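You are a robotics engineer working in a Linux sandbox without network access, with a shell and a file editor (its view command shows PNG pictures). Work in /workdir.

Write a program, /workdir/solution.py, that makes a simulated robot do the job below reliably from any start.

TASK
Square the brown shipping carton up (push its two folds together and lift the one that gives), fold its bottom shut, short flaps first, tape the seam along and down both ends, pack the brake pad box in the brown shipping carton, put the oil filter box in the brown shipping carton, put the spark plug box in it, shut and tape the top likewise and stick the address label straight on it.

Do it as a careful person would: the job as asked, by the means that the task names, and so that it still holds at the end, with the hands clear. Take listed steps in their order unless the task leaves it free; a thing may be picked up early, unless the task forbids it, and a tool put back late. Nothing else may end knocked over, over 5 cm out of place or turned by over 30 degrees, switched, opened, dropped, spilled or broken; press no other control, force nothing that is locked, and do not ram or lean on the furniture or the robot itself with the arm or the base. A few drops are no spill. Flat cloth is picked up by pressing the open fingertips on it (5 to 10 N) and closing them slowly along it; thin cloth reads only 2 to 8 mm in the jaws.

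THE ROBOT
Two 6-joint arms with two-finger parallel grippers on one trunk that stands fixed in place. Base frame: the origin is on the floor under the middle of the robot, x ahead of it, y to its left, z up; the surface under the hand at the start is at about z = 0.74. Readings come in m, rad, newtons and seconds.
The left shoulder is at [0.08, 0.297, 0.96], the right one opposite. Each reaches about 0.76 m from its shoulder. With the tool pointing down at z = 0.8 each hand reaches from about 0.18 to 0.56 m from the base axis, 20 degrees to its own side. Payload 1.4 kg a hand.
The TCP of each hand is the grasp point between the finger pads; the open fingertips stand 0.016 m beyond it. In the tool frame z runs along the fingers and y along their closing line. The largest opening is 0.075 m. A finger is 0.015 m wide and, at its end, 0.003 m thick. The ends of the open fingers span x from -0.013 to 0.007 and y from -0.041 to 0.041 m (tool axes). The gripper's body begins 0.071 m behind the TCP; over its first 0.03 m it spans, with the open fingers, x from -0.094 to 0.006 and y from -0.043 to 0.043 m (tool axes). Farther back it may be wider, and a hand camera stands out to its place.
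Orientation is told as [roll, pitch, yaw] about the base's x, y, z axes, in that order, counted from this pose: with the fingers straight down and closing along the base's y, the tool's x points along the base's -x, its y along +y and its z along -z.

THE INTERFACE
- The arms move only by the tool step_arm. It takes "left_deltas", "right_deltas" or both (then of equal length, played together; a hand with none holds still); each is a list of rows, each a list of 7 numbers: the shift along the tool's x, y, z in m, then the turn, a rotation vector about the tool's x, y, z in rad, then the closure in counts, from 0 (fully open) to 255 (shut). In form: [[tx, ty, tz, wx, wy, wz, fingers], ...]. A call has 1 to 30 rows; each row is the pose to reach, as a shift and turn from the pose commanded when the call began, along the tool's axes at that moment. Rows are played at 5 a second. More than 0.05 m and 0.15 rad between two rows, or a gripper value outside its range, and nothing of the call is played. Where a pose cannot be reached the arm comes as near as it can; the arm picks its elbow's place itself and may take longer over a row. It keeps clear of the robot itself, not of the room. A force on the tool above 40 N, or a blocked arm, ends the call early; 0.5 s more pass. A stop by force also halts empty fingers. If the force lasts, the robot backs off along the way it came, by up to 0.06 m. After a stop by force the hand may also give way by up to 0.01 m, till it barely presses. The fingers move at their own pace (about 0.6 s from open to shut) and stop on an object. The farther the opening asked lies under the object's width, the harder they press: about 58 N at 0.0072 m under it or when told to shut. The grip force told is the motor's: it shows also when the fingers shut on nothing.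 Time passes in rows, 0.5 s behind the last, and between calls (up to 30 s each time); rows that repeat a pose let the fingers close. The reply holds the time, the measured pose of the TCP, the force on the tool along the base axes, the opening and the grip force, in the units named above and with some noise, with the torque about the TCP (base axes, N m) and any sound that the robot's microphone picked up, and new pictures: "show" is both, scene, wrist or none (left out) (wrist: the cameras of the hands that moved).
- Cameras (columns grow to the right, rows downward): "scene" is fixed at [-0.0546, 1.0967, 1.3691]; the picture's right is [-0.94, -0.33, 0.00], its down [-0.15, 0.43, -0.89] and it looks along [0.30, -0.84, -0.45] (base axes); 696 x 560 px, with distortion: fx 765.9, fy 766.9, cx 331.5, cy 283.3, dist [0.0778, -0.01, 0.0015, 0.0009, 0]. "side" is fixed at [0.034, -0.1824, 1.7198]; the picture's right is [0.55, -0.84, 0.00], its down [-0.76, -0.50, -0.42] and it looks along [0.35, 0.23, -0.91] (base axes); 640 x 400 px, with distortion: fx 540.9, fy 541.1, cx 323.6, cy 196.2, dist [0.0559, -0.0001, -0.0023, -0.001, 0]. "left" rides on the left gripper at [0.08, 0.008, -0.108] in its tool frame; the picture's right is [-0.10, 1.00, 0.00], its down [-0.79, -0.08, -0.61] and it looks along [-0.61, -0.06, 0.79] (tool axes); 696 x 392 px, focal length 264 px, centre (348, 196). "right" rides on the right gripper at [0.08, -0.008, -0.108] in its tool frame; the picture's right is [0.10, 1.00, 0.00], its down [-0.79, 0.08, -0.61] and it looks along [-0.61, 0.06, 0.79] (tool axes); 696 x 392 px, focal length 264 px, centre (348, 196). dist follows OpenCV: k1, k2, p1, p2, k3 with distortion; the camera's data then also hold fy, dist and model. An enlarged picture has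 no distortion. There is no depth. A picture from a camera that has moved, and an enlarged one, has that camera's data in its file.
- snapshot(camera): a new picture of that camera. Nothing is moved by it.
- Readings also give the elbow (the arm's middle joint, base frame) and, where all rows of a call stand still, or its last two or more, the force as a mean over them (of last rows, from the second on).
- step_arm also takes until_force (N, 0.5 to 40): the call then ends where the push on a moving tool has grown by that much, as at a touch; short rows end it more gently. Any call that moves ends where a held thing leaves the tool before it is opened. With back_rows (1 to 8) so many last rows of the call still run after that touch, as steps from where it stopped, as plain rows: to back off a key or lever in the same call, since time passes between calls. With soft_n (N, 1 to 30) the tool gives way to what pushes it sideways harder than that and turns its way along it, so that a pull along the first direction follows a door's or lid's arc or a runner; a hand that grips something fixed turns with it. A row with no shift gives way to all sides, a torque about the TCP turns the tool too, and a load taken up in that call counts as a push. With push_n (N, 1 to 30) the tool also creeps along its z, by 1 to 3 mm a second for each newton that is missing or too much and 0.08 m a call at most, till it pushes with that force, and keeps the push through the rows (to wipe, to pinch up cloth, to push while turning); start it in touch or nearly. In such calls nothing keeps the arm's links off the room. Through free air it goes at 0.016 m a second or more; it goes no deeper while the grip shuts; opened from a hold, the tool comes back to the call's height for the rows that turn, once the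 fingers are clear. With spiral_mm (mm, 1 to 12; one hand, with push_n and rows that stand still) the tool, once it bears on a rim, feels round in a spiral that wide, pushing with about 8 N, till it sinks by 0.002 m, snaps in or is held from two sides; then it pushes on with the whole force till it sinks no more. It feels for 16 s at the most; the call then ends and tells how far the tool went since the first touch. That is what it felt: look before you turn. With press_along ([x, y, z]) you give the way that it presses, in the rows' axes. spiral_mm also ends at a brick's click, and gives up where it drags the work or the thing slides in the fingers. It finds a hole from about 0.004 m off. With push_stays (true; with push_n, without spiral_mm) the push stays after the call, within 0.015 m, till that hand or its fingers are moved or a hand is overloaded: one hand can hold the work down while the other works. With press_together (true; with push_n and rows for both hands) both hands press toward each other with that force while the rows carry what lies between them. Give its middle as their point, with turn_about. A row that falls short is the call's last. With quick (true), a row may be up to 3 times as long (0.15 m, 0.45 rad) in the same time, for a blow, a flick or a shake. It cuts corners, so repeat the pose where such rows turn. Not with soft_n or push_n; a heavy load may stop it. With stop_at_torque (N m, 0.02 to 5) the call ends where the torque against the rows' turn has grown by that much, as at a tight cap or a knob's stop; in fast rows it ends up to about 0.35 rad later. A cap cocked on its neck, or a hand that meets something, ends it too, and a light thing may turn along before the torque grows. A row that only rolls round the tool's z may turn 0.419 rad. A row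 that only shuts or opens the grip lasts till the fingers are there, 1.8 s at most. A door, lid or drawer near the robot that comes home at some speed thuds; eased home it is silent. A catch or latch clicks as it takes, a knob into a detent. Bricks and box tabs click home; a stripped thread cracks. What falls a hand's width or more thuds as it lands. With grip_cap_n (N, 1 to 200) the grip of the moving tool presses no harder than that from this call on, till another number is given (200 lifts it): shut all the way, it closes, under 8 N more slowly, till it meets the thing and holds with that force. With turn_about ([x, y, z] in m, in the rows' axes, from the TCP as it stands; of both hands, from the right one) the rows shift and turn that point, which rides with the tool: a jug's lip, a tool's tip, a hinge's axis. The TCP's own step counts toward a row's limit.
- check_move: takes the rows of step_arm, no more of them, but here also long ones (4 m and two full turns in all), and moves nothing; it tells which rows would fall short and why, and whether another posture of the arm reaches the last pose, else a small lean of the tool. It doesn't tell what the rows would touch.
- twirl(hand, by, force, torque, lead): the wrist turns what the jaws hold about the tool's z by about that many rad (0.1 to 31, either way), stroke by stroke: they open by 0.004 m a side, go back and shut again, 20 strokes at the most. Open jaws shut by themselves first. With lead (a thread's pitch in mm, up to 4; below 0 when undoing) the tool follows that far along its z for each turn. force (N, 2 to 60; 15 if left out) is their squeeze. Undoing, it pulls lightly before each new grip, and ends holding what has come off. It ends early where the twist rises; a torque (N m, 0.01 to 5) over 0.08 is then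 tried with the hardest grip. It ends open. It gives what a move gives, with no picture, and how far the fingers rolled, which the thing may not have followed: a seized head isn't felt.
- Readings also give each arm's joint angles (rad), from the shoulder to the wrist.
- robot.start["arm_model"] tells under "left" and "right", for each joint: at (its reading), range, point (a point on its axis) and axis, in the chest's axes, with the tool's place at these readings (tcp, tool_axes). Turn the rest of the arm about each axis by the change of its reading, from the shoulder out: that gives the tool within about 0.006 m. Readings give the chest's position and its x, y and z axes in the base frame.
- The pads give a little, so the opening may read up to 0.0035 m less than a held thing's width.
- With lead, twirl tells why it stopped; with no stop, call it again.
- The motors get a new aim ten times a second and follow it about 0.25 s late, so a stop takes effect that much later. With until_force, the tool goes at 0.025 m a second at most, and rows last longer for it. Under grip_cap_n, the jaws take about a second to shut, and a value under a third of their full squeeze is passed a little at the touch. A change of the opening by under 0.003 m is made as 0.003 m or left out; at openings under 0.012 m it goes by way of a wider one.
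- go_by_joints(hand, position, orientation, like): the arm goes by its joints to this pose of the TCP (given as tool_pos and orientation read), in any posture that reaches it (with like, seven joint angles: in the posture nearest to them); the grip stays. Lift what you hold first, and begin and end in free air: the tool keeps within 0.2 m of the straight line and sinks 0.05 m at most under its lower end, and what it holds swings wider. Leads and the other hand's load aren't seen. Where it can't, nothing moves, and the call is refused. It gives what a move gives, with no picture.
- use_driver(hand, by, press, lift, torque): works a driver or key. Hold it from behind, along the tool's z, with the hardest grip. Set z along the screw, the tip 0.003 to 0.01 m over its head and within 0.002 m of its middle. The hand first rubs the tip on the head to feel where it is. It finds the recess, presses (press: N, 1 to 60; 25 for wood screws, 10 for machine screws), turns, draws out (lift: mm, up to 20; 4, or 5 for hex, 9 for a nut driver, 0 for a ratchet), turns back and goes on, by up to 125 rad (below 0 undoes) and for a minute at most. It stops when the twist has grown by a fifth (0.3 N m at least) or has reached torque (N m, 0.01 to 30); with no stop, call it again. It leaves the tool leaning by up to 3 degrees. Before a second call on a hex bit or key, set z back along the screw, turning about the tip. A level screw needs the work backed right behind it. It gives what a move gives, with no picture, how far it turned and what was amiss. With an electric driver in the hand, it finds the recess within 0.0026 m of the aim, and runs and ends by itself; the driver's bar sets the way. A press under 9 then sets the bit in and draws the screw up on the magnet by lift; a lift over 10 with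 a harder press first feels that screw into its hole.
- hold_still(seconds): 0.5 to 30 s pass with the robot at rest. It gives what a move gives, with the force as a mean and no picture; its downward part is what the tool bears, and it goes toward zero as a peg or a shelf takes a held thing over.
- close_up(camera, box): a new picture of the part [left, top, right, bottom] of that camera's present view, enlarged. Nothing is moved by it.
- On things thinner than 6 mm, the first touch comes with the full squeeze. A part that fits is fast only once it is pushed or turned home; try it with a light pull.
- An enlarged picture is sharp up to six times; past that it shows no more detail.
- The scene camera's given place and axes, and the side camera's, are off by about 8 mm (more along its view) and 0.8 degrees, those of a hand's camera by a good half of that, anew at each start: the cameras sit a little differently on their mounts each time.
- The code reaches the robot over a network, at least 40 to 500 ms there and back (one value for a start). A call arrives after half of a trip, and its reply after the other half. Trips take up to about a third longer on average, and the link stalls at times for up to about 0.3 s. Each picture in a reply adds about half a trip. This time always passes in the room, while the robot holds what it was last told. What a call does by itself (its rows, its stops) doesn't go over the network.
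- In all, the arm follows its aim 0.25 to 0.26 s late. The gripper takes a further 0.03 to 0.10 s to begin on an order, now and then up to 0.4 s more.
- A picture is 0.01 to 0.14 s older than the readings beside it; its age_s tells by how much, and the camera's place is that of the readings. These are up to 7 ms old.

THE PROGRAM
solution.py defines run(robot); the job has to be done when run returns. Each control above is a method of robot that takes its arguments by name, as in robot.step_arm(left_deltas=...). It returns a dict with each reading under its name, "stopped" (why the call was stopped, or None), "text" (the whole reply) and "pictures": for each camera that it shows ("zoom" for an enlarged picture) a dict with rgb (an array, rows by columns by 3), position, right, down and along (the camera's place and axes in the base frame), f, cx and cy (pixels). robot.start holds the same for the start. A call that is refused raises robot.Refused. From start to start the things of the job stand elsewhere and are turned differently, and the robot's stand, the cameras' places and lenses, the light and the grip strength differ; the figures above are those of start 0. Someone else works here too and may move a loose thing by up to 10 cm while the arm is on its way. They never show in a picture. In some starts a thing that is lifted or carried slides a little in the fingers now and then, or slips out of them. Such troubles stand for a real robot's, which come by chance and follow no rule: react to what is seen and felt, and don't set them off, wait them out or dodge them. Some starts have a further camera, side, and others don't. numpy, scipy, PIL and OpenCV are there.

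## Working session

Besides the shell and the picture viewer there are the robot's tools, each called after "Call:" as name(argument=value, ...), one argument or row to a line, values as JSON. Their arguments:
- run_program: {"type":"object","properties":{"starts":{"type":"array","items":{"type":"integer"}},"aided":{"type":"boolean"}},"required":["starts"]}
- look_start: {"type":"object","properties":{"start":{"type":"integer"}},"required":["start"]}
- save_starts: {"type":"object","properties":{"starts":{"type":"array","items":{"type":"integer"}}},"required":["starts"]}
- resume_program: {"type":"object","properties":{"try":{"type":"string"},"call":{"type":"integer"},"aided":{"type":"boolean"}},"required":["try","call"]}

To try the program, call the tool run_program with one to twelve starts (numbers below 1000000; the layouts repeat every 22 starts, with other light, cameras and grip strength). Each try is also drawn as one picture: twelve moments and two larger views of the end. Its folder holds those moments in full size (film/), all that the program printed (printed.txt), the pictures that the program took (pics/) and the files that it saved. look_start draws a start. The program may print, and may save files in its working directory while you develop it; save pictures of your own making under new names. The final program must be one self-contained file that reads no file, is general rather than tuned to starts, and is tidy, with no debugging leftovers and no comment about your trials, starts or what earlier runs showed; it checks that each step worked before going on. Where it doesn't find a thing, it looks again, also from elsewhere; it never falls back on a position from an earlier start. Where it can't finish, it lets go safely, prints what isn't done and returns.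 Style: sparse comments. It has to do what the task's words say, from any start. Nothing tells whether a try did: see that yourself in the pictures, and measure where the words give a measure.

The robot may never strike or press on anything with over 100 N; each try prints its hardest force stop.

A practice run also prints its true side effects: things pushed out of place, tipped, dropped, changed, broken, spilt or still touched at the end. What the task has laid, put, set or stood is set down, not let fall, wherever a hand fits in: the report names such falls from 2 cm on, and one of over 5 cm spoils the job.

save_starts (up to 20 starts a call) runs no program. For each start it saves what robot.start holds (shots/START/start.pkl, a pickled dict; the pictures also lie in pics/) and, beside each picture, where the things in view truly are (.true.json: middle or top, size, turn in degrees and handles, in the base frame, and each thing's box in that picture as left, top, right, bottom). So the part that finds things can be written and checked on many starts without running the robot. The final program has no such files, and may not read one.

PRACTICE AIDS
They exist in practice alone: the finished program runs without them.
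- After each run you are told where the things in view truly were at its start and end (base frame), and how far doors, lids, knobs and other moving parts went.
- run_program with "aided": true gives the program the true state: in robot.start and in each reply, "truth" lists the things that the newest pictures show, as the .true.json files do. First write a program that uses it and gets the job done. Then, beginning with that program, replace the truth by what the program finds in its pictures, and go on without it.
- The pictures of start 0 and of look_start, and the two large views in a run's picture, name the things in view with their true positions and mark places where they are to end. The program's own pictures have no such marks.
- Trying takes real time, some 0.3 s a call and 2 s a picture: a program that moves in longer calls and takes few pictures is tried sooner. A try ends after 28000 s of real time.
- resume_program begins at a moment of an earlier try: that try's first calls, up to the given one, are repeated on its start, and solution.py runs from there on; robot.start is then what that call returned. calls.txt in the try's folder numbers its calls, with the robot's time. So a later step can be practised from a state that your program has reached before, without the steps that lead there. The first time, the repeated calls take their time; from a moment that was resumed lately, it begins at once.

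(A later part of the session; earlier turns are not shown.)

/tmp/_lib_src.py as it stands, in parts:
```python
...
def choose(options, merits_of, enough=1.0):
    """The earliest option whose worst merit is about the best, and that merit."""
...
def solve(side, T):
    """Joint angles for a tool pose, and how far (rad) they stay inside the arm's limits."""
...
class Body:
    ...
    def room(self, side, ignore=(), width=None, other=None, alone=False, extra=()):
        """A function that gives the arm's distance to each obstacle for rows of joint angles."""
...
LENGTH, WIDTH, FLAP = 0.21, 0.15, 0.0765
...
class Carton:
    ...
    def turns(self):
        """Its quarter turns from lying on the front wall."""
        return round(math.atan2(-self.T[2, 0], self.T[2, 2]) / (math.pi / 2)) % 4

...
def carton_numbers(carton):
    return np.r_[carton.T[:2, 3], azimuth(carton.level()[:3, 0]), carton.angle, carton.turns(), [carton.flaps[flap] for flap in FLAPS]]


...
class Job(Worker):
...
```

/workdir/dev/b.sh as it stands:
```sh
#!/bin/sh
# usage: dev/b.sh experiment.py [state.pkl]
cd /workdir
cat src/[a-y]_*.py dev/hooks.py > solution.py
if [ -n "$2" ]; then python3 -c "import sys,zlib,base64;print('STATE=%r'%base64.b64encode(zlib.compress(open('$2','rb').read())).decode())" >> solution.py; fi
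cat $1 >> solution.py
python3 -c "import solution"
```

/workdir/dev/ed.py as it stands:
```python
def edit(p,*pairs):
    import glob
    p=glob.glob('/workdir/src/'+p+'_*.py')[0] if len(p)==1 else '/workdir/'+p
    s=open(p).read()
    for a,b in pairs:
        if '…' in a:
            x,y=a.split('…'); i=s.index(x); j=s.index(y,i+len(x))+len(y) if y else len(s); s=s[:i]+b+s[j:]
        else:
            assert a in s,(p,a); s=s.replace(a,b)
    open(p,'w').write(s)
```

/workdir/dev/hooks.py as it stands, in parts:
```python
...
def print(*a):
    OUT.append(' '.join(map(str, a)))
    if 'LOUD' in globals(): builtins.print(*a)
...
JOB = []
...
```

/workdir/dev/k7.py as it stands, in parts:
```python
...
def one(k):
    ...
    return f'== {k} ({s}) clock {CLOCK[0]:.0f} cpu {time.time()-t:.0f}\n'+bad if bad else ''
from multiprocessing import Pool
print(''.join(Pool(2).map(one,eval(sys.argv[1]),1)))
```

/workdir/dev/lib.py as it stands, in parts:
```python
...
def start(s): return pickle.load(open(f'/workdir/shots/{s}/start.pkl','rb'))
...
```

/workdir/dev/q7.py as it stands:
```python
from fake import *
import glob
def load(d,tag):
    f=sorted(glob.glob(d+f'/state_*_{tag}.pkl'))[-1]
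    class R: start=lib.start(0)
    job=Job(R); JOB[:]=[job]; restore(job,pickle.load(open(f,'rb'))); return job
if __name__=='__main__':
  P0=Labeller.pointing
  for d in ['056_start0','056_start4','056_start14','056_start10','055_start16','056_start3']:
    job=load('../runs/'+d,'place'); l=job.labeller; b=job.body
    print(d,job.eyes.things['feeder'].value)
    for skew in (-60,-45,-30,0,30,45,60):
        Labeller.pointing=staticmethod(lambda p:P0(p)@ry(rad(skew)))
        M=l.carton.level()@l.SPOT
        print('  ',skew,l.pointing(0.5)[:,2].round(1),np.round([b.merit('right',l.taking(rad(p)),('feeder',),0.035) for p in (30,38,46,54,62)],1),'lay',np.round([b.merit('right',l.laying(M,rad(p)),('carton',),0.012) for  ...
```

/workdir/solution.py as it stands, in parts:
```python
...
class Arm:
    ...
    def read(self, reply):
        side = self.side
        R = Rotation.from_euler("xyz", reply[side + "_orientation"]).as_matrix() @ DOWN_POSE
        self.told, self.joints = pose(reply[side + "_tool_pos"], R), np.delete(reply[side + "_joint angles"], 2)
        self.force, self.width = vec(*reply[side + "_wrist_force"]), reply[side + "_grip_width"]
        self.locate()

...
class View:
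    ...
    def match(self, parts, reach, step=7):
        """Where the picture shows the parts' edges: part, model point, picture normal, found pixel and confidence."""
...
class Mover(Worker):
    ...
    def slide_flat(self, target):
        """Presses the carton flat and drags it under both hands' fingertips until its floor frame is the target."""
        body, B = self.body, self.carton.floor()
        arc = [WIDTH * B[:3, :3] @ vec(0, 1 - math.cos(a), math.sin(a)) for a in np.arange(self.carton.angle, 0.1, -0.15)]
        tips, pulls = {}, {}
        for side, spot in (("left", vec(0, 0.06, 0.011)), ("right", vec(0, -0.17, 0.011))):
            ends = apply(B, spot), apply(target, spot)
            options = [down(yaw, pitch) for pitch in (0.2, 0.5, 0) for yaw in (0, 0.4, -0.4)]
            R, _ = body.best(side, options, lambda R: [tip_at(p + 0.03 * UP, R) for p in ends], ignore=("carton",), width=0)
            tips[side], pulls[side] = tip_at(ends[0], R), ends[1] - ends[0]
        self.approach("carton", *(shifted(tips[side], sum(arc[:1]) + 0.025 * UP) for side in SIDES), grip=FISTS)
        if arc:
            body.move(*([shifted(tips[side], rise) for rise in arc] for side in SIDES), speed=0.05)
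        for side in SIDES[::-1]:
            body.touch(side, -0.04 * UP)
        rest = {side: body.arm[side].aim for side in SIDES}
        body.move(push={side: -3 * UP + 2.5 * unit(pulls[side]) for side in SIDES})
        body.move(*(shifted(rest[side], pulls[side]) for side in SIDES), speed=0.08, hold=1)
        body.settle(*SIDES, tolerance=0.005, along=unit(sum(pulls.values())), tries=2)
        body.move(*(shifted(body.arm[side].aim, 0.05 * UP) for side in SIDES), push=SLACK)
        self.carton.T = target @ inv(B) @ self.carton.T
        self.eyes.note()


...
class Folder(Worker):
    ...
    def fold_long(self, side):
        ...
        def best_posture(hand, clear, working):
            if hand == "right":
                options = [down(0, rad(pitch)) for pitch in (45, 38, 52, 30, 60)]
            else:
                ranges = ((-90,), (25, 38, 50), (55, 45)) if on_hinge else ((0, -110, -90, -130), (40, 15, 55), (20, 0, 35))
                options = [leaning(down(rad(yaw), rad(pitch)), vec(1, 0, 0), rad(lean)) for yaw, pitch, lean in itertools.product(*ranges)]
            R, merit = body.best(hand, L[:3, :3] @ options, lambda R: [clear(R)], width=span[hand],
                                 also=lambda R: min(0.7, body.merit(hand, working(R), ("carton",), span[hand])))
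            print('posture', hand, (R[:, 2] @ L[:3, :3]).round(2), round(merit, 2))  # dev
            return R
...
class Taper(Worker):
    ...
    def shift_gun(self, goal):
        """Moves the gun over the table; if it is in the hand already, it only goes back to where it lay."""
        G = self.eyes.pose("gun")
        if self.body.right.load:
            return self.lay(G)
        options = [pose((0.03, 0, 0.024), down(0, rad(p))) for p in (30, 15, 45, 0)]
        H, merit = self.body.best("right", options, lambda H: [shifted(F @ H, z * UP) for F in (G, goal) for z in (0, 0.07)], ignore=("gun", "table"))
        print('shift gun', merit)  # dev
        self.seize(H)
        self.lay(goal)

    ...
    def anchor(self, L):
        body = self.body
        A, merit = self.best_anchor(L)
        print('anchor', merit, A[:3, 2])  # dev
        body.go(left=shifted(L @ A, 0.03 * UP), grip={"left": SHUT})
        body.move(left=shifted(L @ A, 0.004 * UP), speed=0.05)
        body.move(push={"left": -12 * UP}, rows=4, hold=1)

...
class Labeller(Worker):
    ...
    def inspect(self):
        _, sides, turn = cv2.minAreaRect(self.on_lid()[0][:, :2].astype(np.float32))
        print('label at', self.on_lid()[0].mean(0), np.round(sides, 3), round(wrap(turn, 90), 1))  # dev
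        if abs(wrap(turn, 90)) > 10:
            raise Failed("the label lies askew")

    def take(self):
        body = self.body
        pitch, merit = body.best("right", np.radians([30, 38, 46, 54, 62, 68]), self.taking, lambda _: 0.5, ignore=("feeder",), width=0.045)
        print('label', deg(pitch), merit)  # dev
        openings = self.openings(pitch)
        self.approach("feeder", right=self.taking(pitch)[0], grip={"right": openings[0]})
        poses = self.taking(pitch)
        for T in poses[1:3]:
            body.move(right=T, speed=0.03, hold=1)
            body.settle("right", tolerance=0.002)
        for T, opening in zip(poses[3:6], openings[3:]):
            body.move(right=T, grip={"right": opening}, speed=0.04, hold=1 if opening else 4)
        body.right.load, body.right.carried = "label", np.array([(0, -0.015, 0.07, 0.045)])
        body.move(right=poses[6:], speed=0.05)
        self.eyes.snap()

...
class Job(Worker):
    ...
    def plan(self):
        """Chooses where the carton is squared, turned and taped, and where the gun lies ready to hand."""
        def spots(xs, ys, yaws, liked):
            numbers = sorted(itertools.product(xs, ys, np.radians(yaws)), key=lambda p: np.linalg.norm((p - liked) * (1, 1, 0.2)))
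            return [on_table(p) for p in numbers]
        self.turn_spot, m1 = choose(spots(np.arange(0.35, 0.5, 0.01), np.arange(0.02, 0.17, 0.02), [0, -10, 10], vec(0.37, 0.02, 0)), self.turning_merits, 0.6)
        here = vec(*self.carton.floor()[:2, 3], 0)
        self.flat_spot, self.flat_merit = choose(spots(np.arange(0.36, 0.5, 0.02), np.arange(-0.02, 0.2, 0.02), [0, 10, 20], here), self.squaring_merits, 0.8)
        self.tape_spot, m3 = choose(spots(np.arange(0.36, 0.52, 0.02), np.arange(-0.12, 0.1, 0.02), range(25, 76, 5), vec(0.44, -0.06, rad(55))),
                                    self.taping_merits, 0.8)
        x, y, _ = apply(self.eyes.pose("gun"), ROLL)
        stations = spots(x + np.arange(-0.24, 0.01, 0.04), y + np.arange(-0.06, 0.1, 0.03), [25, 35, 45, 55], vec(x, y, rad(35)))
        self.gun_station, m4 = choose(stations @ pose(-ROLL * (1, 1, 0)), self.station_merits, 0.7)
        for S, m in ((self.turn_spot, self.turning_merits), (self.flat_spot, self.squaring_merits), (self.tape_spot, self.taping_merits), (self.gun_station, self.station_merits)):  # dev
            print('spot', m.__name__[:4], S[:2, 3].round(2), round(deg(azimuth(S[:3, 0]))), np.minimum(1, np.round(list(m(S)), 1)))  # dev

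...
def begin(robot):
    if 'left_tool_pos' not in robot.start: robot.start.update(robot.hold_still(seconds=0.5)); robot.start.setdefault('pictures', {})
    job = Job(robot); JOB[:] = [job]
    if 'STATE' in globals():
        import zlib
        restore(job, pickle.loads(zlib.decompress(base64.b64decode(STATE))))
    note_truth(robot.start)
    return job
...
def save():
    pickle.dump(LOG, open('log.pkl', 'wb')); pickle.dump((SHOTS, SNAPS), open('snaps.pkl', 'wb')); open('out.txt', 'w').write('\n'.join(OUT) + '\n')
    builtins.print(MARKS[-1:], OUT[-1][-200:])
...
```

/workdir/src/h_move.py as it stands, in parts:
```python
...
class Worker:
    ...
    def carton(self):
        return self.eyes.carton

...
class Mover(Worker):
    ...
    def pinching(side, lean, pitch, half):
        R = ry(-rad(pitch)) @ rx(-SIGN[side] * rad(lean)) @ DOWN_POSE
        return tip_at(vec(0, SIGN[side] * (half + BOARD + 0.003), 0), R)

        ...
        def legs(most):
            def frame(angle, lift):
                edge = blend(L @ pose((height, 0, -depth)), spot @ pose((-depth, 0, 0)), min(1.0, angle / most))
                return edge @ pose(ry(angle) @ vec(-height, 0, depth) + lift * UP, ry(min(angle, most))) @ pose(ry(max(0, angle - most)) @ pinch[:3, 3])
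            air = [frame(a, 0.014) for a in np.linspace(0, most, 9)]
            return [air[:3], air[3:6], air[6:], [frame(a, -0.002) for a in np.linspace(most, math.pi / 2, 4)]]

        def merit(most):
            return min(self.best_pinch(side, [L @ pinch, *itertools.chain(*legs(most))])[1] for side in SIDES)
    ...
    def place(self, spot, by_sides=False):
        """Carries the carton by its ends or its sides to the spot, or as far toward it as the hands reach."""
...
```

```bash
cd /workdir/dev && cut -c1-200 /tmp/fake4.txt | head -40; echo; cut -c1-200 /tmp/fake26.txt | head -24; grep -n "spot\|turn by\|{'left" ../runs/062_start4/out.txt | head -8; sed -n '/def open_carton/,/def fold_short/p' ../src/i_fold.py
```

```text
spot turn [0.39 0.02] 0 [1.  1.  1.  0.7 0.8]
spot squa [0.38 0.18] 10 [1.  1.  0.3 1.  0.4 1. ]
spot tapi [ 0.42 -0.04] 45 [1.  0.4 1.  0.4 1.  1.  1.  0.6 0.8 1.  0.5 0.7]
spot stat [ 0.5  -0.55] 45 [1.  1.  0.8]
shift gun 1.0
MARK move the tape gun
park oil filter box left 206 0.6
shift oil filter box left 0 [0.5  0.4  0.74]
set down [ 0.      0.     -0.0018]
park spark plug box left 74 0.6
shift spark plug box left 0 [0.26  0.475 0.74 ]
set down [ 0.      0.     -0.0018]
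MARK bring the goods to hand
MARK slide the flat carton
MARK square the carton
turn by 90.0 -0.6921062894603571
{'left': ((40, 62), np.float64(-0.6921062894603571)), 'right': ((34, 68), np.float64(0.4891533149500657))} 0.105
trying to turn the carton: the hands cannot reach the carton's sides
MARK bring the goods to hand
turn by 90.0 -0.6921062894603571
{'left': ((40, 62), np.float64(-0.6921062894603571)), 'right': ((34, 68), np.float64(0.4891533149500657))} 0.105
trying to turn the carton: the hands cannot reach the carton's sides
MARK bring the goods to hand
turn by 90.0 -0.6921062894603571
{'left': ((40, 62), np.float64(-0.6921062894603571)), 'right': ((34, 68), np.float64(0.4891533149500657))} 0.105
trying to turn the carton: the hands cannot reach the carton's sides
MARK bring the goods to hand
turn by 90.0 -0.6921062894603571
{'left': ((40, 62), np.float64(-0.6921062894603571)), 'right': ((34, 68), np.float64(0.4891533149500657))} 0.105
trying to turn the carton: the hands cannot reach the carton's sides
MARK bring the goods to hand
turn by 90.0 -0.6921062894603571
{'left': ((40, 62), np.float64(-0.6921062894603571)), 'right': ((34, 68), np.float64(0.4891533149500657))} 0.105
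trying to turn the carton: the hands cannot reach the carton's sides
MARK bring the goods to hand
turn by 90.0 -0.6921062894603571
{'left': ((40, 62), np.float64(-0.6921062894603571)), 'right': ((34, 68), np.float64(0.4891533149500657))} 0.105
trying to turn the carton: the hands cannot reach the carton's sides
Stopped: could not turn the carton. Not done: turn its bottom up, fold the bottom shut, tape the bottom, turn the carton over, pack the goods, fold the top shut, tape the top, put the tape gun back, s
shift gun 1.0

spot turn [0.39 0.02] 0 [1.  1.  1.  0.7 0.8]
spot squa [0.38 0.18] 10 [1.  1.  0.4 1.  0.4 1. ]
spot tapi [ 0.42 -0.04] 45 [1.  0.4 1.  0.4 1.  1.  1.  0.6 0.8 1.  0.5 0.7]
spot stat [ 0.5  -0.55] 45 [1.  1.  0.8]
shift gun 1.0
MARK move the tape gun
park oil filter box left 208 0.6
shift oil filter box left 0 [0.5  0.4  0.74]
set down [ 0.      0.     -0.0018]
park spark plug box left 54 0.6
shift spark plug box left 0 [0.26  0.475 0.74 ]
set down [ 0.      0.     -0.0018]
MARK bring the goods to hand
MARK slide the flat carton
MARK square the carton
turn by 90.0 -0.3677836514047835
{'left': ((40, 68), np.float64(-0.3677836514047835)), 'right': ((34, 68), np.float64(0.48915331495007014))} 0.105
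trying to turn the carton: the hands cannot reach the carton's sides
MARK bring the goods to hand
turn by 90.0 -0.3677836514047835
{'left': ((40, 68), np.float64(-0.3677836514047835)), 'right': ((34, 68), np.float64(0.48915331495007014))} 0.105
trying to turn the carton: the hands cannot reach the carton's sides
MARK bring the goods to hand
turn by 90.0 -0.3677836514047835
11:spot turn [0.39 0.02] 0 [1.  1.  1.  0.7 0.8]
12:spot squa [0.38 0.18] 10 [1.  1.  0.4 1.  0.4 1. ]
13:spot tapi [ 0.42 -0.04] 45 [1.  0.4 1.  0.4 1.  1.  1.  0.6 0.8 1.  0.5 0.7]
14:spot stat [ 0.5  -0.55] 45 [1.  1.  0.8]
94:turn by 90.0 0.3825616688379855
95:{'left': ((34, 68), np.float64(0.3825616688379855)), 'right': ((34, 68), np.float64(0.47465653184076))} 0.105
114:{'left': ((34, 25), 0.992), 'right': ((34, 45), 1.0)} 0.105
198:{'left': ((34, 25), 0.992), 'right': ((34, 45), 1.0)} 0.105
    def open_carton(self, height):
        """Pushes the two folds together and lifts the right one; returns the floor frame if the walls came upright."""
        body, B = self.body, self.carton.floor()
        y, stop = B[:3, 1], self.backstop(B)
        flat = self.carton.angle < rad(6)
        start = rad(2) if flat else self.carton.angle
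        inward = y * math.cos(start) - UP * math.sin(start)
        beside = shifted(self.on_fold(B, start), -0.016 * inward)
        self.approach("carton", shifted(stop, 0.035 * UP), shifted(beside, 0.03 * UP), grip=FISTS)
        body.move(shifted(stop, 0.018 * UP), shifted(beside, 0.01 * UP), speed=0.05)
        for side in SIDES[:1 + flat]:
            body.touch(side, -0.03 * UP)
            if body.arm[side].tip[2] > TABLE + 0.009:
                raise Failed(f"the {side} hand does not get down to the table")
        lift = flat * (body.right.tip[2] + height - apply(beside, TIP)[2])
        B = shifted(B, (apply(inv(B), body.left.tip)[1] - 0.003 - LENGTH / 2) * y + lift * UP)
        hook = self.on_fold(B, start)
        body.move(right=[shifted(beside, lift * UP), shifted(hook, -0.013 * inward)], push={"left": -3 * UP}, speed=0.03, hold=1)
        body.settle("right", tolerance=0.002, along=UP, tries=3 * flat)
        body.move(right=shifted(hook, -0.002 * inward), speed=0.03)
        body.move(right=shifted(hook, -0.007 * inward), speed=0.03, hold=1)
        body.settle("right", tolerance=0.0012, along=UP, tries=5 * flat)
        angle, aim, force = start, start, 8.0
        for _ in range(16):
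            self.bend(B, angle, aim, force, True, 0.03 + 0.06 * angle)
            fold = apply(inv(B), apply(body.right.pose, TIP + (0, 0.003, 0))) - (0, -LENGTH / 2, BOARD)
            angle, reach = math.atan2(fold[2], -fold[1]), np.linalg.norm(fold[1:]) - WIDTH
            self.check(f'open f={force:.0f} aim={deg(aim):.0f} angle={deg(angle):.1f} reach={reach:.3f} left={(body.left.tip - apply(body.left.aim, TIP)) @ y:.3f}')
            if reach < -0.022 or angle > rad(55):
                break
            aim = min(max(aim, 1.5 * angle - start / 2) + rad(1.5), angle + rad(11.5))
            force = min(force + 3.5, 29) if angle < rad(15) or reach > 0.004 else max(force - 4, 12)
        opened = angle > rad(55) and abs(reach) < 0.022
        if opened:
            aslant = turned(body.left.aim, body.left.tip, -rad(9) * B[:3, 0])
            body.move(left=aslant)
            self.bend(B, angle, rad(97), 11, True)
            body.move(left=[shifted(aslant, 0.02 * y + 0.02 * UP), shifted(stop, 0.17 * y + 0.16 * UP)], push={"left": STILL}, speed=0.2)
            return B
        body.move(*(shifted(body.arm[side].aim, (0.02 * SIGN[side] * y + 0.04 * UP)) for side in SIDES), push=SLACK, speed=0.05)
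        return None

    def overbend(self, B):
        """Bends the walls well past upright, so that they spring back to about square."""
        body = self.body
        self.check('upright')
        self.bend(B, rad(97), rad(115), 9)
        self.check('half')
        self.bend(B, rad(115), rad(140), 5, speed=0.05)
        body.move(right=body.right.aim, hold=2)
        self.check('bent')
        self.bend(B, rad(140), rad(90), 2, speed=0.1)
        body.move(right=shifted(body.right.aim, 0.04 * UP - 0.02 * B[:3, 1]), push={"right": STILL})
        self.carton.T, self.carton.angle = pose((*B[:2, 3], TABLE + WIDTH / 2 + BOARD), B[:3, :3]), math.pi / 2
        self.check('free')

    @staticmethod
    def on_short_flap(L, side, angle, face=1, radius=0.055):
        """Fingertips on a short flap's outer face, or with a face of -1 on its inner one."""
        s, degrees = SIGN[side], deg(angle)
        roll = np.interp(degrees, (-50, 0, 100, 140), (40, 20, 20, 3)) if face > 0 else np.interp(degrees, (-50, 0), (10, 2))
        inward, outward = vec(0, -s * math.sin(angle), math.cos(angle)), vec(0, s * math.cos(angle), math.sin(angle))
        point = vec(np.interp(degrees, (80, 115), (-0.026, -0.034)), s * (LENGTH + BOARD) / 2, HINGE[side]) + radius * inward + face * (BOARD / 2 + 0.002) * outward
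        return L @ tip_at(point, rx(-s * rad(roll)) @ down(0, rad(np.interp(degrees, (90, 130), (15, 0)))))

    def sweep(self, L, start, end, face=1, **args):
        angles = np.radians(np.linspace(start, end, 2 + int(abs(end - start) / 15)))
        self.body.move(**{side: [self.on_short_flap(L, side, a, face) for a in angles] for side in SIDES}, **args)

    def fold_short(self, deepest):
```

```bash
cd /workdir/dev && sed -i 's/^from multiprocessing import Pool$/from multiprocessing import Pool/; s/^print(.....join(Pool/if __name__=="__main__": &/' k7.py && sed -i '$s/^print/if __name__=="__main__": print/' k7.py && cat > /tmp/t1.py <<'E'
from k7 import *
import k7
def stop(self): raise SystemExit
Job.let_go=lambda s:None
_carry=Mover.carry
def carry(self,L,legs,half=LENGTH/2,force=6.5):
    b=self.body; names=[n for n in b.boxes if not n.startswith('carton')]
    print('carton',carton_numbers(self.carton)[:3], 'spot',JOB[0].flat_spot[:2,3])
    for o in self.PINCHES:
        S=[solve('left',F@self.pinching('left',*o,half+0.01)) for F in [L,*itertools.chain(*legs)]]
        d=b.room('left',('carton',),0,alone=True)(np.array([q for q,_ in S])); i,j=np.unravel_index(d.argmin(),d.shape)
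        print(o,'slack',round(min(s for _,s in S),2),np.argmin([s for _,s in S]),names[j],i,round(d.min(),3))
    raise ValueError
Mover.carry=carry
one(4); one(26)
E
python3 - < /tmp/t1.py; grep -h " free " ../runs/*_start4/out.txt | cut -c1-140;  grep -h "spot squa" ../runs/*_start4/out.txt | cut -c1-140
```

```text
carton [0.3696 0.1917 0.2426] spot [0.38 0.18]
(34, 45) slack -0.42 9 platform 0 -0.019
(34, 55) slack -0.17 9 platform 2 -0.02
(34, 35) slack -0.77 9 platform 0 -0.014
(34, 62) slack -0.05 0 platform 2 -0.021
(34, 25) slack -0.88 9 platform 0 -0.006
(34, 68) slack -0.11 1 left base 1 -0.027
(34, 15) slack -1.0 9 platform 0 0.014
(40, 45) slack -0.34 9 platform 1 -0.016
(40, 55) slack -0.11 9 platform 2 -0.016
(40, 35) slack -0.6 9 platform 0 -0.012
(40, 62) slack 0.03 0 platform 2 -0.017
(40, 25) slack -0.88 9 platform 0 -0.005
(40, 68) slack -0.03 1 platform 2 -0.016
(40, 15) slack -0.99 9 platform 0 0.009
carton [0.3758 0.2129 0.2323] spot [0.38 0.18]
(34, 45) slack -0.42 9 platform 0 -0.011
(34, 55) slack -0.17 9 platform 2 -0.013
(34, 35) slack -0.77 9 platform 0 -0.006
(34, 62) slack -0.0 9 platform 2 -0.014
(34, 25) slack -0.88 9 platform 0 0.002
(34, 68) slack -0.02 0 platform 2 -0.013
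(34, 15) slack -1.0 9 platform 0 0.02
(40, 45) slack -0.34 9 platform 1 -0.008
(40, 55) slack -0.11 9 platform 2 -0.009
(40, 35) slack -0.6 9 platform 0 -0.004
(40, 62) slack 0.05 9 platform 2 -0.01
(40, 25) slack -0.88 9 platform 0 0.003
(40, 68) slack 0.07 0 platform 2 -0.009
(40, 15) slack -0.99 9 platform 0 0.017
#269 free le=[2 2 0] re=[-1  5  4]: th=86  c=[385 204 818] yaw=5 turn=-0 tilt=0 FL=[-2 -4 -1] FR=[ 0  0 -2]
spot squa [0.36 0.18] 0 [1.  1.  0.3 1.  1.  1. ]
spot squa [0.38 0.18] 10 [1.  1.  0.4 1.  0.4 1. ]
spot squa [0.38 0.18] 10 [1.  1.  0.4 1.  0.4 1. ]
```

```bash
cd /workdir/dev && cat > /tmp/e1.py <<'E'
from ed import edit
edit('h',
('''        if self.carry(L @ pinch, legs(most)):
''','''        if merit(most) < 0.15 and math.dist(L[:2, 3], spot[:2, 3]) > 0.04:
            self.place(spot)
        elif self.carry(L @ pinch, legs(most)):
'''),
('''        option, _ = choose(itertools.product(goals, (0, -math.pi / 2)[::-1 if by_sides else 1], (0.014, 0.03)),''',
'''        turns = (0, -math.pi / 2)[:1 + self.carton.turns() % 2]
        option, _ = choose(itertools.product(goals, turns[::-1] if by_sides else turns, (0.014, 0.03)),'''))
E
python3 - < /tmp/e1.py; time python3 k7.py "[4,26,48,70,92,114]+[s+22*k for s in (16,9,5,14,6,19) for k in (2,3,4,5)]"
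```

```text
== 70 (4) clock 850 cpu 23
  !! unreachable right [0.3755 0.2009 0.8519] -0.02 ['act', 'overbend', 'bend']
== 92 (4) clock 882 cpu 23
trying to square the carton: could not slide the flat carton
== 114 (4) clock 909 cpu 24
trying to square the carton: could not slide the flat carton

real	4m57.725s
user	9m32.672s
sys	0m8.885s
```

```bash
cd /workdir && cat > dev/y2.py <<'E'
def run(robot):
    if round(1e4 * robot.start['left_tool_pos'][0]) % 2:
        robot.start['pictures'].pop('side', None); print('NO SIDE CAMERA')
    job = begin(robot)
    try: job.run()
    except Exception: print(traceback.format_exc())
    finally: save()
E
cat > dev/final.py <<'E'
"""Builds the final program: src without dev lines."""
import glob, re, sys
text = ''.join(open(f).read() for f in sorted(glob.glob('/workdir/src/[a-z]_*.py')))
lines = [l for l in text.split('\n') if not l.endswith('# dev') and not re.match(r'\s*self\.(check|mark|gun_report)\(', l)]
text = '\n'.join(lines)
for a, b in (('self.turn_spot, m1', 'self.turn_spot, _'), ('self.tape_spot, m3', 'self.tape_spot, _'), ('self.gun_station, m4', 'self.gun_station, _'),
             ('H, merit = self.body.best', 'H, _ = self.body.best'), ('A, merit = self.best_anchor', 'A, _ = self.best_anchor'),
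             ('pitch, merit = body.best', 'pitch, _ = body.best'), ('R, merit = body.best', 'R, _ = body.best'), ('_, sides, turn =', '_, _, turn =')):
    assert a in text, a
    text = text.replace(a, b)
open(sys.argv[1] if sys.argv[1:] else '/workdir/solution.py', 'w').write(text)
E
python3 dev/final.py /tmp/final.py && python3 -m pyflakes /tmp/final.py; wc /tmp/final.py; grep -n "print(" /tmp/final.py; sed -n 1,20p /tmp/final.py
sh dev/b.sh dev/y2.py
```

```text
  2360  14749 123119 /tmp/final.py
2226:                print(trouble)
2230:                print(f"trying to {what}: {trouble}")
2354:                print(f"Stopped: {trouble}. Not done: {', '.join(list(steps)[k:])}.")
2356:        print("The carton is packed, taped and labelled.")
import contextlib
import functools
import itertools
import math
import re

import cv2
import numpy as np
from scipy import ndimage
from scipy.linalg import block_diag
from scipy.sparse.csgraph import dijkstra
from scipy.spatial.transform import Rotation

UP = np.array([0.0, 0.0, 1.0])
DOWN_POSE = np.diag([-1.0, 1.0, -1.0])
SIDES = ("left", "right")
rad = math.radians
deg = math.degrees
python3.13: No module named pyflakes
```

Call:
run_program(
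  starts=[18,38,51,53,66,67,68,69,71,73,74,76],
  aided=true,
)

```text
start 18: the program ran to its end; ended at 1184 s after 760 calls; force stops 0; side effects: none; picture: runs/063_start18/film.png
truly, at the start (base frame, m): brown shipping carton middle [0.436, -0.034, 0.742], turned -51.0 degrees; brake pad box middle [0.408, 0.23, 0.754], turned 42.0 degrees; brown shipping carton inside top [0.401, -0.062, 0.818], turned -51.0 degrees; oil filter box middle [0.552, 0.243, 0.761], turned 30.0 degrees; spark plug box middle [0.403, 0.377, 0.752], turned -75.0 degrees; address label middle [0.611, -0.304, 0.815], turned -77.0 degrees; brown shipping carton left bottom flap middle [0.351, -0.063, 0.748], turned to 0.0 degrees (shut 90.0, open 0.0); brown shipping carton front bottom flap middle [0.366, -0.089, 0.742], turned to 0.0 degrees (shut 90.0, open 0.0); brown shipping carton left wall middle [0.417, -0.011, 0.748], turned to 2.0 degrees (shut 90.0, open 0.0); brown shipping carton back bottom flap middle [0.46, -0.207, 0.751], turned to 0.0 degrees (shut 90.0, open 0.0); brown shipping carton left top flap middle [0.484, 0.042, 0.748], turned to 0.0 degrees (shut 90.0, open 0.0); brown shipping carton right bottom flap middle [0.482, -0.228, 0.744], turned to -0.0 degrees (shut 90.0, open 0.0); brown shipping carton back wall middle [0.529, -0.151, 0.751], turned to 178.0 degrees (shut 90.0, open 0.0); brown shipping carton front top flap middle [0.505, 0.021, 0.742], turned to 0.0 degrees (shut 90.0, open 0.0); brown shipping carton back top flap middle [0.599, -0.096, 0.751], turned to 0.0 degrees (shut 90.0, open 0.0); label feeder middle [0.636, -0.298, 0.777], turned -77.0 degrees
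truly, at the end (base frame, m): brown shipping carton middle [0.465, 0.02, 0.792], turned -92.0 degrees; brake pad box middle [0.358, 0.072, 0.761], turned -92.0 degrees; brown shipping carton inside top [0.388, 0.022, 0.748], turned -92.0 degrees; oil filter box middle [0.421, 0.011, 0.766], turned -93.0 degrees; spark plug box middle [0.361, -0.031, 0.76], turned -91.0 degrees; address label middle [0.362, 0.024, 0.845], turned -1.0 degrees; brown shipping carton left wall middle [0.39, 0.126, 0.792], turned to 87.5 degrees (shut 90.0, open 0.0); brown shipping carton left top flap middle [0.391, 0.088, 0.839], turned to 90.0 degrees (shut 90.0, open 0.0); red tape gun middle [0.521, -0.509, 0.769], turned 14.0 degrees; brown shipping carton back top flap middle [0.349, 0.017, 0.843], turned to 90.3 degrees (shut 90.0, open 0.0); brown shipping carton left bottom flap middle [0.391, 0.088, 0.745], turned to 89.7 degrees (shut 90.0, open 0.0); brown shipping carton right wall middle [0.385, -0.088, 0.792], turned to 87.5 degrees (shut 90.0, open 0.0); brown shipping carton right top flap middle [0.385, -0.05, 0.839], turned to 90.0 degrees (shut 90.0, open 0.0); brown shipping carton front top flap middle [0.426, 0.021, 0.843], turned to 90.2 degrees (shut 90.0, open 0.0); brown shipping carton back wall middle [0.311, 0.018, 0.792], turned to 92.5 degrees (shut 90.0, open 0.0); label feeder middle [0.636, -0.298, 0.777], turned -77.0 degrees
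truly, parts that move: brown shipping carton left bottom flap turns from 90 (shut) to 0 (open) degrees: 0 at the start, 0 to 149.5 on the way, 89.7 at the end; brown shipping carton front bottom flap turns from 90 (shut) to 0 (open) degrees: 0 at the start, -1.5 to 90.3 on the way, 90 at the end; brown shipping carton left wall turns from 90 (shut) to 0 (open) degrees: 2 at the start, 2 to 135 on the way, 87.5 at the end; brown shipping carton back bottom flap turns from 90 (shut) to 0 (open) degrees: 0 at the start, -1.5 to 90.3 on the way, 90 at the end; brown shipping carton left top flap turns from 90 (shut) to 0 (open) degrees: 0 at the start, -50.7 to 146.2 on the way, 90 at the end; brown shipping carton right bottom flap turns from 90 (shut) to 0 (open) degrees: -0 at the start, -0 to 149.9 on the way, 89.7 at the end; brown shipping carton back wall turns from 90 (shut) to 0 (open) degrees: 178 at the start, 45 to 178 on the way, 92.5 at the end; brown shipping carton front top flap turns from 90 (shut) to 0 (open) degrees: 0 at the start, -8.3 to 90.3 on the way, 90.2 at the end
[('37_stick', 759)] The carton is packed, taped and labelled.

start 38: the program ran to its end; ended at 1352 s after 825 calls; force stops 0; side effects: none; picture: runs/063_start38/film.png
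truly, at the start (base frame, m): brown shipping carton middle [0.418, 0.034, 0.742], turned -76.0 degrees; brake pad box middle [0.39, 0.229, 0.754], turned 144.0 degrees; brown shipping carton inside top [0.375, 0.023, 0.818], turned -76.0 degrees; oil filter box middle [0.636, -0.092, 0.761], turned 138.0 degrees; spark plug box middle [0.594, 0.152, 0.752], turned -113.0 degrees; address label middle [0.505, -0.283, 0.815], turned -91.0 degrees; brown shipping carton left bottom flap middle [0.328, 0.043, 0.748], turned to 0.0 degrees (shut 90.0, open 0.0); brown shipping carton left wall middle [0.41, 0.063, 0.748], turned to 2.0 degrees (shut 90.0, open 0.0); brown shipping carton front bottom flap middle [0.332, 0.012, 0.742], turned to 0.0 degrees (shut 90.0, open 0.0); brown shipping carton back bottom flap middle [0.369, -0.133, 0.751], turned to 0.0 degrees (shut 90.0, open 0.0); brown shipping carton left top flap middle [0.493, 0.084, 0.748], turned to 0.0 degrees (shut 90.0, open 0.0); brown shipping carton front top flap middle [0.504, 0.056, 0.742], turned to 0.0 degrees (shut 90.0, open 0.0); brown shipping carton back wall middle [0.455, -0.111, 0.751], turned to 178.0 degrees (shut 90.0, open 0.0); brown shipping carton back top flap middle [0.541, -0.089, 0.751], turned to 0.0 degrees (shut 90.0, open 0.0); label feeder middle [0.531, -0.283, 0.777], turned -91.0 degrees
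truly, at the end (base frame, m): brown shipping carton middle [0.482, 0.019, 0.792], turned -91.0 degrees; brown shipping carton inside top [0.405, 0.021, 0.748], turned -91.0 degrees; oil filter box middle [0.44, 0.012, 0.766], turned 88.0 degrees; spark plug box middle [0.374, -0.035, 0.76], turned -91.0 degrees; address label middle [0.379, 0.023, 0.845], turned 0.0 degrees; brown shipping carton left wall middle [0.407, 0.124, 0.792], turned to 87.4 degrees (shut 90.0, open 0.0); brown shipping carton left top flap middle [0.408, 0.086, 0.839], turned to 90.0 degrees (shut 90.0, open 0.0); label feeder middle [0.531, -0.283, 0.777], turned -91.0 degrees; red tape gun middle [0.566, -0.477, 0.769], turned -17.0 degrees; brown shipping carton back top flap middle [0.366, 0.015, 0.843], turned to 90.3 degrees (shut 90.0, open 0.0); brown shipping carton right wall middle [0.402, -0.089, 0.792], turned to 87.4 degrees (shut 90.0, open 0.0); brown shipping carton left bottom flap middle [0.408, 0.086, 0.745], turned to 89.7 degrees (shut 90.0, open 0.0); brown shipping carton right top flap middle [0.402, -0.051, 0.839], turned to 90.0 degrees (shut 90.0, open 0.0); brown shipping carton front top flap middle [0.443, 0.02, 0.843], turned to 90.2 degrees (shut 90.0, open 0.0); brown shipping carton back wall middle [0.328, 0.016, 0.792], turned to 92.6 degrees (shut 90.0, open 0.0); brown shipping carton back bottom flap middle [0.366, 0.015, 0.742], turned to 90.0 degrees (shut 90.0, open 0.0)
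truly, parts that move: brown shipping carton left bottom flap turns from 90 (shut) to 0 (open) degrees: 0 at the start, 0 to 152.7 on the way, 89.7 at the end; brown shipping carton left wall turns from 90 (shut) to 0 (open) degrees: 2 at the start, 2 to 135 on the way, 87.4 at the end; brown shipping carton front bottom flap turns from 90 (shut) to 0 (open) degrees: 0 at the start, 0 to 90.3 on the way, 90 at the end; brown shipping carton back bottom flap turns from 90 (shut) to 0 (open) degrees: 0 at the start, 0 to 90.3 on the way, 90 at the end; brown shipping carton left top flap turns from 90 (shut) to 0 (open) degrees: 0 at the start, -41.6 to 146.2 on the way, 90 at the end; brown shipping carton front top flap turns from 90 (shut) to 0 (open) degrees: 0 at the start, -8.8 to 90.3 on the way, 90.2 at the end; brown shipping carton back wall turns from 90 (shut) to 0 (open) degrees: 178 at the start, 45 to 178 on the way, 92.6 at the end; brown shipping carton back top flap turns from 90 (shut) to 0 (open) degrees: 0 at the start, -0.3 to 90.3 on the way, 90.3 at the end
[('37_stick', 825)] The carton is packed, taped and labelled.

start 51: the program ran to its end; ended at 1245 s after 829 calls; force stops 0; side effects: none; picture: runs/063_start51/film.png
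truly, at the start (base frame, m): brown shipping carton middle [0.399, 0.037, 0.742], turned -96.0 degrees; brake pad box middle [0.581, 0.139, 0.754], turned 126.0 degrees; brown shipping carton inside top [0.355, 0.041, 0.818], turned -96.0 degrees; oil filter box middle [0.457, 0.212, 0.761], turned 88.0 degrees; spark plug box middle [0.576, 0.301, 0.752], turned -115.0 degrees; address label middle [0.486, -0.368, 0.815], turned -84.0 degrees; brown shipping carton back bottom flap middle [0.295, -0.103, 0.751], turned to 0.0 degrees (shut 90.0, open 0.0); brown shipping carton right bottom flap middle [0.296, -0.133, 0.744], turned to -0.0 degrees (shut 90.0, open 0.0); brown shipping carton front bottom flap middle [0.311, 0.046, 0.742], turned to 0.0 degrees (shut 90.0, open 0.0); brown shipping carton back wall middle [0.384, -0.112, 0.751], turned to 178.0 degrees (shut 90.0, open 0.0); brown shipping carton left bottom flap middle [0.318, 0.076, 0.748], turned to 0.0 degrees (shut 90.0, open 0.0); brown shipping carton left wall middle [0.402, 0.067, 0.748], turned to 2.0 degrees (shut 90.0, open 0.0); brown shipping carton back top flap middle [0.472, -0.122, 0.751], turned to 0.0 degrees (shut 90.0, open 0.0); brown shipping carton front top flap middle [0.488, 0.028, 0.742], turned to 0.0 degrees (shut 90.0, open 0.0); brown shipping carton left top flap middle [0.487, 0.058, 0.748], turned to 0.0 degrees (shut 90.0, open 0.0); label feeder middle [0.512, -0.366, 0.777], turned -84.0 degrees
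truly, at the end (base frame, m): brown shipping carton middle [0.485, 0.019, 0.792], turned -92.0 degrees; brake pad box middle [0.382, 0.071, 0.761], turned -93.0 degrees; brown shipping carton inside top [0.408, 0.022, 0.748], turned -92.0 degrees; oil filter box middle [0.443, 0.006, 0.767], turned 178.0 degrees; spark plug box middle [0.381, -0.033, 0.76], turned 89.0 degrees; address label middle [0.385, 0.027, 0.845], turned -2.0 degrees; label feeder middle [0.512, -0.366, 0.777], turned -84.0 degrees; brown shipping carton left wall middle [0.412, 0.125, 0.792], turned to 87.6 degrees (shut 90.0, open 0.0); red tape gun middle [0.451, -0.555, 0.769], turned -23.0 degrees; brown shipping carton left top flap middle [0.412, 0.087, 0.839], turned to 90.0 degrees (shut 90.0, open 0.0); brown shipping carton back top flap middle [0.369, 0.017, 0.843], turned to 90.3 degrees (shut 90.0, open 0.0); brown shipping carton right wall middle [0.404, -0.088, 0.792], turned to 87.6 degrees (shut 90.0, open 0.0); brown shipping carton left bottom flap middle [0.412, 0.087, 0.745], turned to 89.7 degrees (shut 90.0, open 0.0); brown shipping carton right top flap middle [0.404, -0.05, 0.839], turned to 90.0 degrees (shut 90.0, open 0.0); brown shipping carton back wall middle [0.331, 0.019, 0.792], turned to 92.4 degrees (shut 90.0, open 0.0); brown shipping carton front top flap middle [0.447, 0.02, 0.843], turned to 90.2 degrees (shut 90.0, open 0.0)
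truly, parts that move: brown shipping carton back bottom flap turns from 90 (shut) to 0 (open) degrees: 0 at the start, 0 to 90.3 on the way, 90 at the end; brown shipping carton right bottom flap turns from 90 (shut) to 0 (open) degrees: -0 at the start, -0 to 147.5 on the way, 89.7 at the end; brown shipping carton front bottom flap turns from 90 (shut) to 0 (open) degrees: 0 at the start, 0 to 90.3 on the way, 90 at the end; brown shipping carton back wall turns from 90 (shut) to 0 (open) degrees: 178 at the start, 45 to 178 on the way, 92.4 at the end; brown shipping carton left bottom flap turns from 90 (shut) to 0 (open) degrees: 0 at the start, 0 to 155.6 on the way, 89.7 at the end; brown shipping carton left wall turns from 90 (shut) to 0 (open) degrees: 2 at the start, 2 to 135 on the way, 87.6 at the end; brown shipping carton back top flap turns from 90 (shut) to 0 (open) degrees: 0 at the start, -1 to 90.3 on the way, 90.3 at the end; brown shipping carton front top flap turns from 90 (shut) to 0 (open) degrees: 0 at the start, -9.5 to 90.3 on the way, 90.2 at the end
[('37_stick', 829)] The carton is packed, taped and labelled.

start 53: the program ran to its end; ended at 1214 s after 808 calls; force stops 0; side effects: none; picture: runs/063_start53/film.png
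truly, at the start (base frame, m): brown shipping carton middle [0.376, -0.032, 0.742], turned -92.0 degrees; brake pad box middle [0.375, 0.159, 0.754], turned 140.0 degrees; brown shipping carton inside top [0.332, -0.031, 0.818], turned -92.0 degrees; oil filter box middle [0.536, 0.102, 0.761], turned 113.0 degrees; spark plug box middle [0.498, 0.316, 0.752], turned 149.0 degrees; address label middle [0.501, -0.386, 0.815], turned -91.0 degrees; brown shipping carton back wall middle [0.371, -0.182, 0.751], turned to 178.0 degrees (shut 90.0, open 0.0); brown shipping carton back top flap middle [0.46, -0.185, 0.751], turned to 0.0 degrees (shut 90.0, open 0.0); brown shipping carton back bottom flap middle [0.282, -0.179, 0.751], turned to 0.0 degrees (shut 90.0, open 0.0); brown shipping carton left wall middle [0.377, -0.002, 0.748], turned to 2.0 degrees (shut 90.0, open 0.0); brown shipping carton front top flap middle [0.465, -0.035, 0.742], turned to 0.0 degrees (shut 90.0, open 0.0); brown shipping carton front bottom flap middle [0.288, -0.029, 0.742], turned to 0.0 degrees (shut 90.0, open 0.0); brown shipping carton left top flap middle [0.462, -0.005, 0.748], turned to 0.0 degrees (shut 90.0, open 0.0); brown shipping carton left bottom flap middle [0.293, 0.001, 0.748], turned to 0.0 degrees (shut 90.0, open 0.0); label feeder middle [0.527, -0.387, 0.777], turned -91.0 degrees; red tape gun middle [0.447, -0.532, 0.769], turned 1.0 degrees
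truly, at the end (base frame, m): brown shipping carton middle [0.47, 0.017, 0.792], turned -94.0 degrees; address label middle [0.364, 0.023, 0.845], turned -3.0 degrees; red tape gun middle [0.445, -0.534, 0.769], turned 1.0 degrees; label feeder middle [0.527, -0.387, 0.777], turned -91.0 degrees; brown shipping carton left wall middle [0.4, 0.126, 0.792], turned to 87.6 degrees (shut 90.0, open 0.0); brown shipping carton left top flap middle [0.399, 0.087, 0.839], turned to 90.0 degrees (shut 90.0, open 0.0); brown shipping carton right wall middle [0.387, -0.088, 0.792], turned to 87.6 degrees (shut 90.0, open 0.0); brown shipping carton back top flap middle [0.355, 0.018, 0.843], turned to 90.3 degrees (shut 90.0, open 0.0); brown shipping carton right top flap middle [0.388, -0.049, 0.839], turned to 90.0 degrees (shut 90.0, open 0.0); brown shipping carton back wall middle [0.317, 0.021, 0.792], turned to 92.4 degrees (shut 90.0, open 0.0); brown shipping carton front top flap middle [0.432, 0.02, 0.843], turned to 90.2 degrees (shut 90.0, open 0.0)
truly, parts that move: brown shipping carton back wall turns from 90 (shut) to 0 (open) degrees: 178 at the start, 45 to 178 on the way, 92.4 at the end; brown shipping carton back top flap turns from 90 (shut) to 0 (open) degrees: 0 at the start, -0.4 to 90.3 on the way, 90.3 at the end; brown shipping carton back bottom flap turns from 90 (shut) to 0 (open) degrees: 0 at the start, 0 to 90.3 on the way, 90 at the end; brown shipping carton left wall turns from 90 (shut) to 0 (open) degrees: 2 at the start, 2 to 135 on the way, 87.6 at the end; brown shipping carton front top flap turns from 90 (shut) to 0 (open) degrees: 0 at the start, -9.4 to 90.3 on the way, 90.2 at the end; brown shipping carton front bottom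 flap turns from 90 (shut) to 0 (open) degrees: 0 at the start, 0 to 90.4 on the way, 90 at the end; brown shipping carton left top flap turns from 90 (shut) to 0 (open) degrees: 0 at the start, -47.9 to 146.2 on the way, 90 at the end; brown shipping carton left bottom flap turns from 90 (shut) to 0 (open) degrees: 0 at the start, 0 to 156.7 on the way, 89.7 at the end
[('37_stick', 808)] The carton is packed, taped and labelled.

start 66: the program ran to its end; ended at 1408 s after 963 calls; force stops 1, the hardest at 40 N; side effects: none; picture: runs/063_start66/film.png
truly, at the start (base frame, m): brown shipping carton middle [0.347, 0.117, 0.742], turned -102.0 degrees; brake pad box middle [0.38, 0.291, 0.754], turned 161.0 degrees; brown shipping carton inside top [0.303, 0.127, 0.818], turned -102.0 degrees; oil filter box middle [0.512, 0.064, 0.761], turned 162.0 degrees; spark plug box middle [0.313, 0.41, 0.752], turned -6.0 degrees; address label middle [0.369, -0.284, 0.815], turned -101.0 degrees; brown shipping carton back bottom flap middle [0.228, -0.01, 0.751], turned to 0.0 degrees (shut 90.0, open 0.0); brown shipping carton back wall middle [0.315, -0.029, 0.751], turned to 178.0 degrees (shut 90.0, open 0.0); brown shipping carton back top flap middle [0.402, -0.048, 0.751], turned to 0.0 degrees (shut 90.0, open 0.0); brown shipping carton front bottom flap middle [0.26, 0.136, 0.742], turned to 0.0 degrees (shut 90.0, open 0.0); brown shipping carton left bottom flap middle [0.27, 0.165, 0.748], turned to 0.0 degrees (shut 90.0, open 0.0); brown shipping carton left wall middle [0.353, 0.147, 0.748], turned to 2.0 degrees (shut 90.0, open 0.0); brown shipping carton front top flap middle [0.434, 0.098, 0.742], turned to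 0.0 degrees (shut 90.0, open 0.0); brown shipping carton left top flap middle [0.436, 0.129, 0.748], turned to 0.0 degrees (shut 90.0, open 0.0); label feeder middle [0.395, -0.289, 0.777], turned -101.0 degrees; leaflet middle [0.686, -0.041, 0.873], turned -89.0 degrees
truly, at the end (base frame, m): brown shipping carton middle [0.466, 0.02, 0.792], turned -92.0 degrees; brake pad box middle [0.36, 0.073, 0.761], turned -93.0 degrees; brown shipping carton inside top [0.389, 0.023, 0.748], turned -92.0 degrees; oil filter box middle [0.426, 0.016, 0.766], turned 178.0 degrees; spark plug box middle [0.363, -0.031, 0.76], turned 89.0 degrees; address label middle [0.362, 0.026, 0.845], turned -2.0 degrees; label feeder middle [0.395, -0.289, 0.777], turned -101.0 degrees; red tape gun middle [0.433, -0.47, 0.769], turned 0.0 degrees; brown shipping carton left wall middle [0.392, 0.127, 0.792], turned to 87.6 degrees (shut 90.0, open 0.0); brown shipping carton left top flap middle [0.393, 0.088, 0.839], turned to 90.0 degrees (shut 90.0, open 0.0); brown shipping carton back top flap middle [0.35, 0.018, 0.843], turned to 90.3 degrees (shut 90.0, open 0.0); brown shipping carton left bottom flap middle [0.393, 0.088, 0.745], turned to 89.7 degrees (shut 90.0, open 0.0); brown shipping carton right wall middle [0.385, -0.087, 0.792], turned to 87.6 degrees (shut 90.0, open 0.0); brown shipping carton front top flap middle [0.428, 0.022, 0.843], turned to 90.2 degrees (shut 90.0, open 0.0); brown shipping carton right top flap middle [0.385, -0.049, 0.839], turned to 90.0 degrees (shut 90.0, open 0.0); brown shipping carton back wall middle [0.312, 0.019, 0.792], turned to 92.4 degrees (shut 90.0, open 0.0)
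truly, parts that move: brown shipping carton back bottom flap turns from 90 (shut) to 0 (open) degrees: 0 at the start, 0 to 90.3 on the way, 90 at the end; brown shipping carton back wall turns from 90 (shut) to 0 (open) degrees: 178 at the start, 45 to 178 on the way, 92.4 at the end; brown shipping carton back top flap turns from 90 (shut) to 0 (open) degrees: 0 at the start, 0 to 90.3 on the way, 90.3 at the end; brown shipping carton front bottom flap turns from 90 (shut) to 0 (open) degrees: 0 at the start, 0 to 90.3 on the way, 90 at the end; brown shipping carton left bottom flap turns from 90 (shut) to 0 (open) degrees: 0 at the start, 0 to 153.2 on the way, 89.7 at the end; brown shipping carton left wall turns from 90 (shut) to 0 (open) degrees: 2 at the start, 2 to 135 on the way, 87.6 at the end; brown shipping carton front top flap turns from 90 (shut) to 0 (open) degrees: 0 at the start, -9.7 to 90.3 on the way, 90.2 at the end; brown shipping carton left top flap turns from 90 (shut) to 0 (open) degrees: 0 at the start, -50.8 to 146.3 on the way, 90 at the end
[('45_stick', 963)] The carton is packed, taped and labelled.

start 67: the program ran to its end; ended at 1451 s after 888 calls; force stops 0; side effects: none; picture: runs/063_start67/film.png
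truly, at the start (base frame, m): brown shipping carton middle [0.407, -0.108, 0.742], turned -88.0 degrees; brake pad box middle [0.44, 0.07, 0.754], turned -83.0 degrees; brown shipping carton inside top [0.362, -0.11, 0.818], turned -88.0 degrees; oil filter box middle [0.578, -0.116, 0.761], turned -14.0 degrees; spark plug box middle [0.307, 0.151, 0.752], turned -37.0 degrees; address label middle [0.513, -0.46, 0.815], turned -88.0 degrees; brown shipping carton back bottom flap middle [0.323, -0.261, 0.751], turned to 0.0 degrees (shut 90.0, open 0.0); brown shipping carton right bottom flap middle [0.328, -0.291, 0.744], turned to -0.0 degrees (shut 90.0, open 0.0); brown shipping carton back wall middle [0.412, -0.258, 0.751], turned to 178.0 degrees (shut 90.0, open 0.0); brown shipping carton right wall middle [0.413, -0.289, 0.744], turned to 2.0 degrees (shut 90.0, open 0.0); brown shipping carton left bottom flap middle [0.321, -0.081, 0.748], turned to 0.0 degrees (shut 90.0, open 0.0); brown shipping carton front bottom flap middle [0.318, -0.111, 0.742], turned to 0.0 degrees (shut 90.0, open 0.0); brown shipping carton left wall middle [0.406, -0.078, 0.748], turned to 2.0 degrees (shut 90.0, open 0.0); brown shipping carton back top flap middle [0.501, -0.255, 0.751], turned to 0.0 degrees (shut 90.0, open 0.0); brown shipping carton right top flap middle [0.498, -0.286, 0.744], turned to -0.0 degrees (shut 90.0, open 0.0); brown shipping carton left top flap middle [0.491, -0.076, 0.748], turned to 0.0 degrees (shut 90.0, open 0.0)
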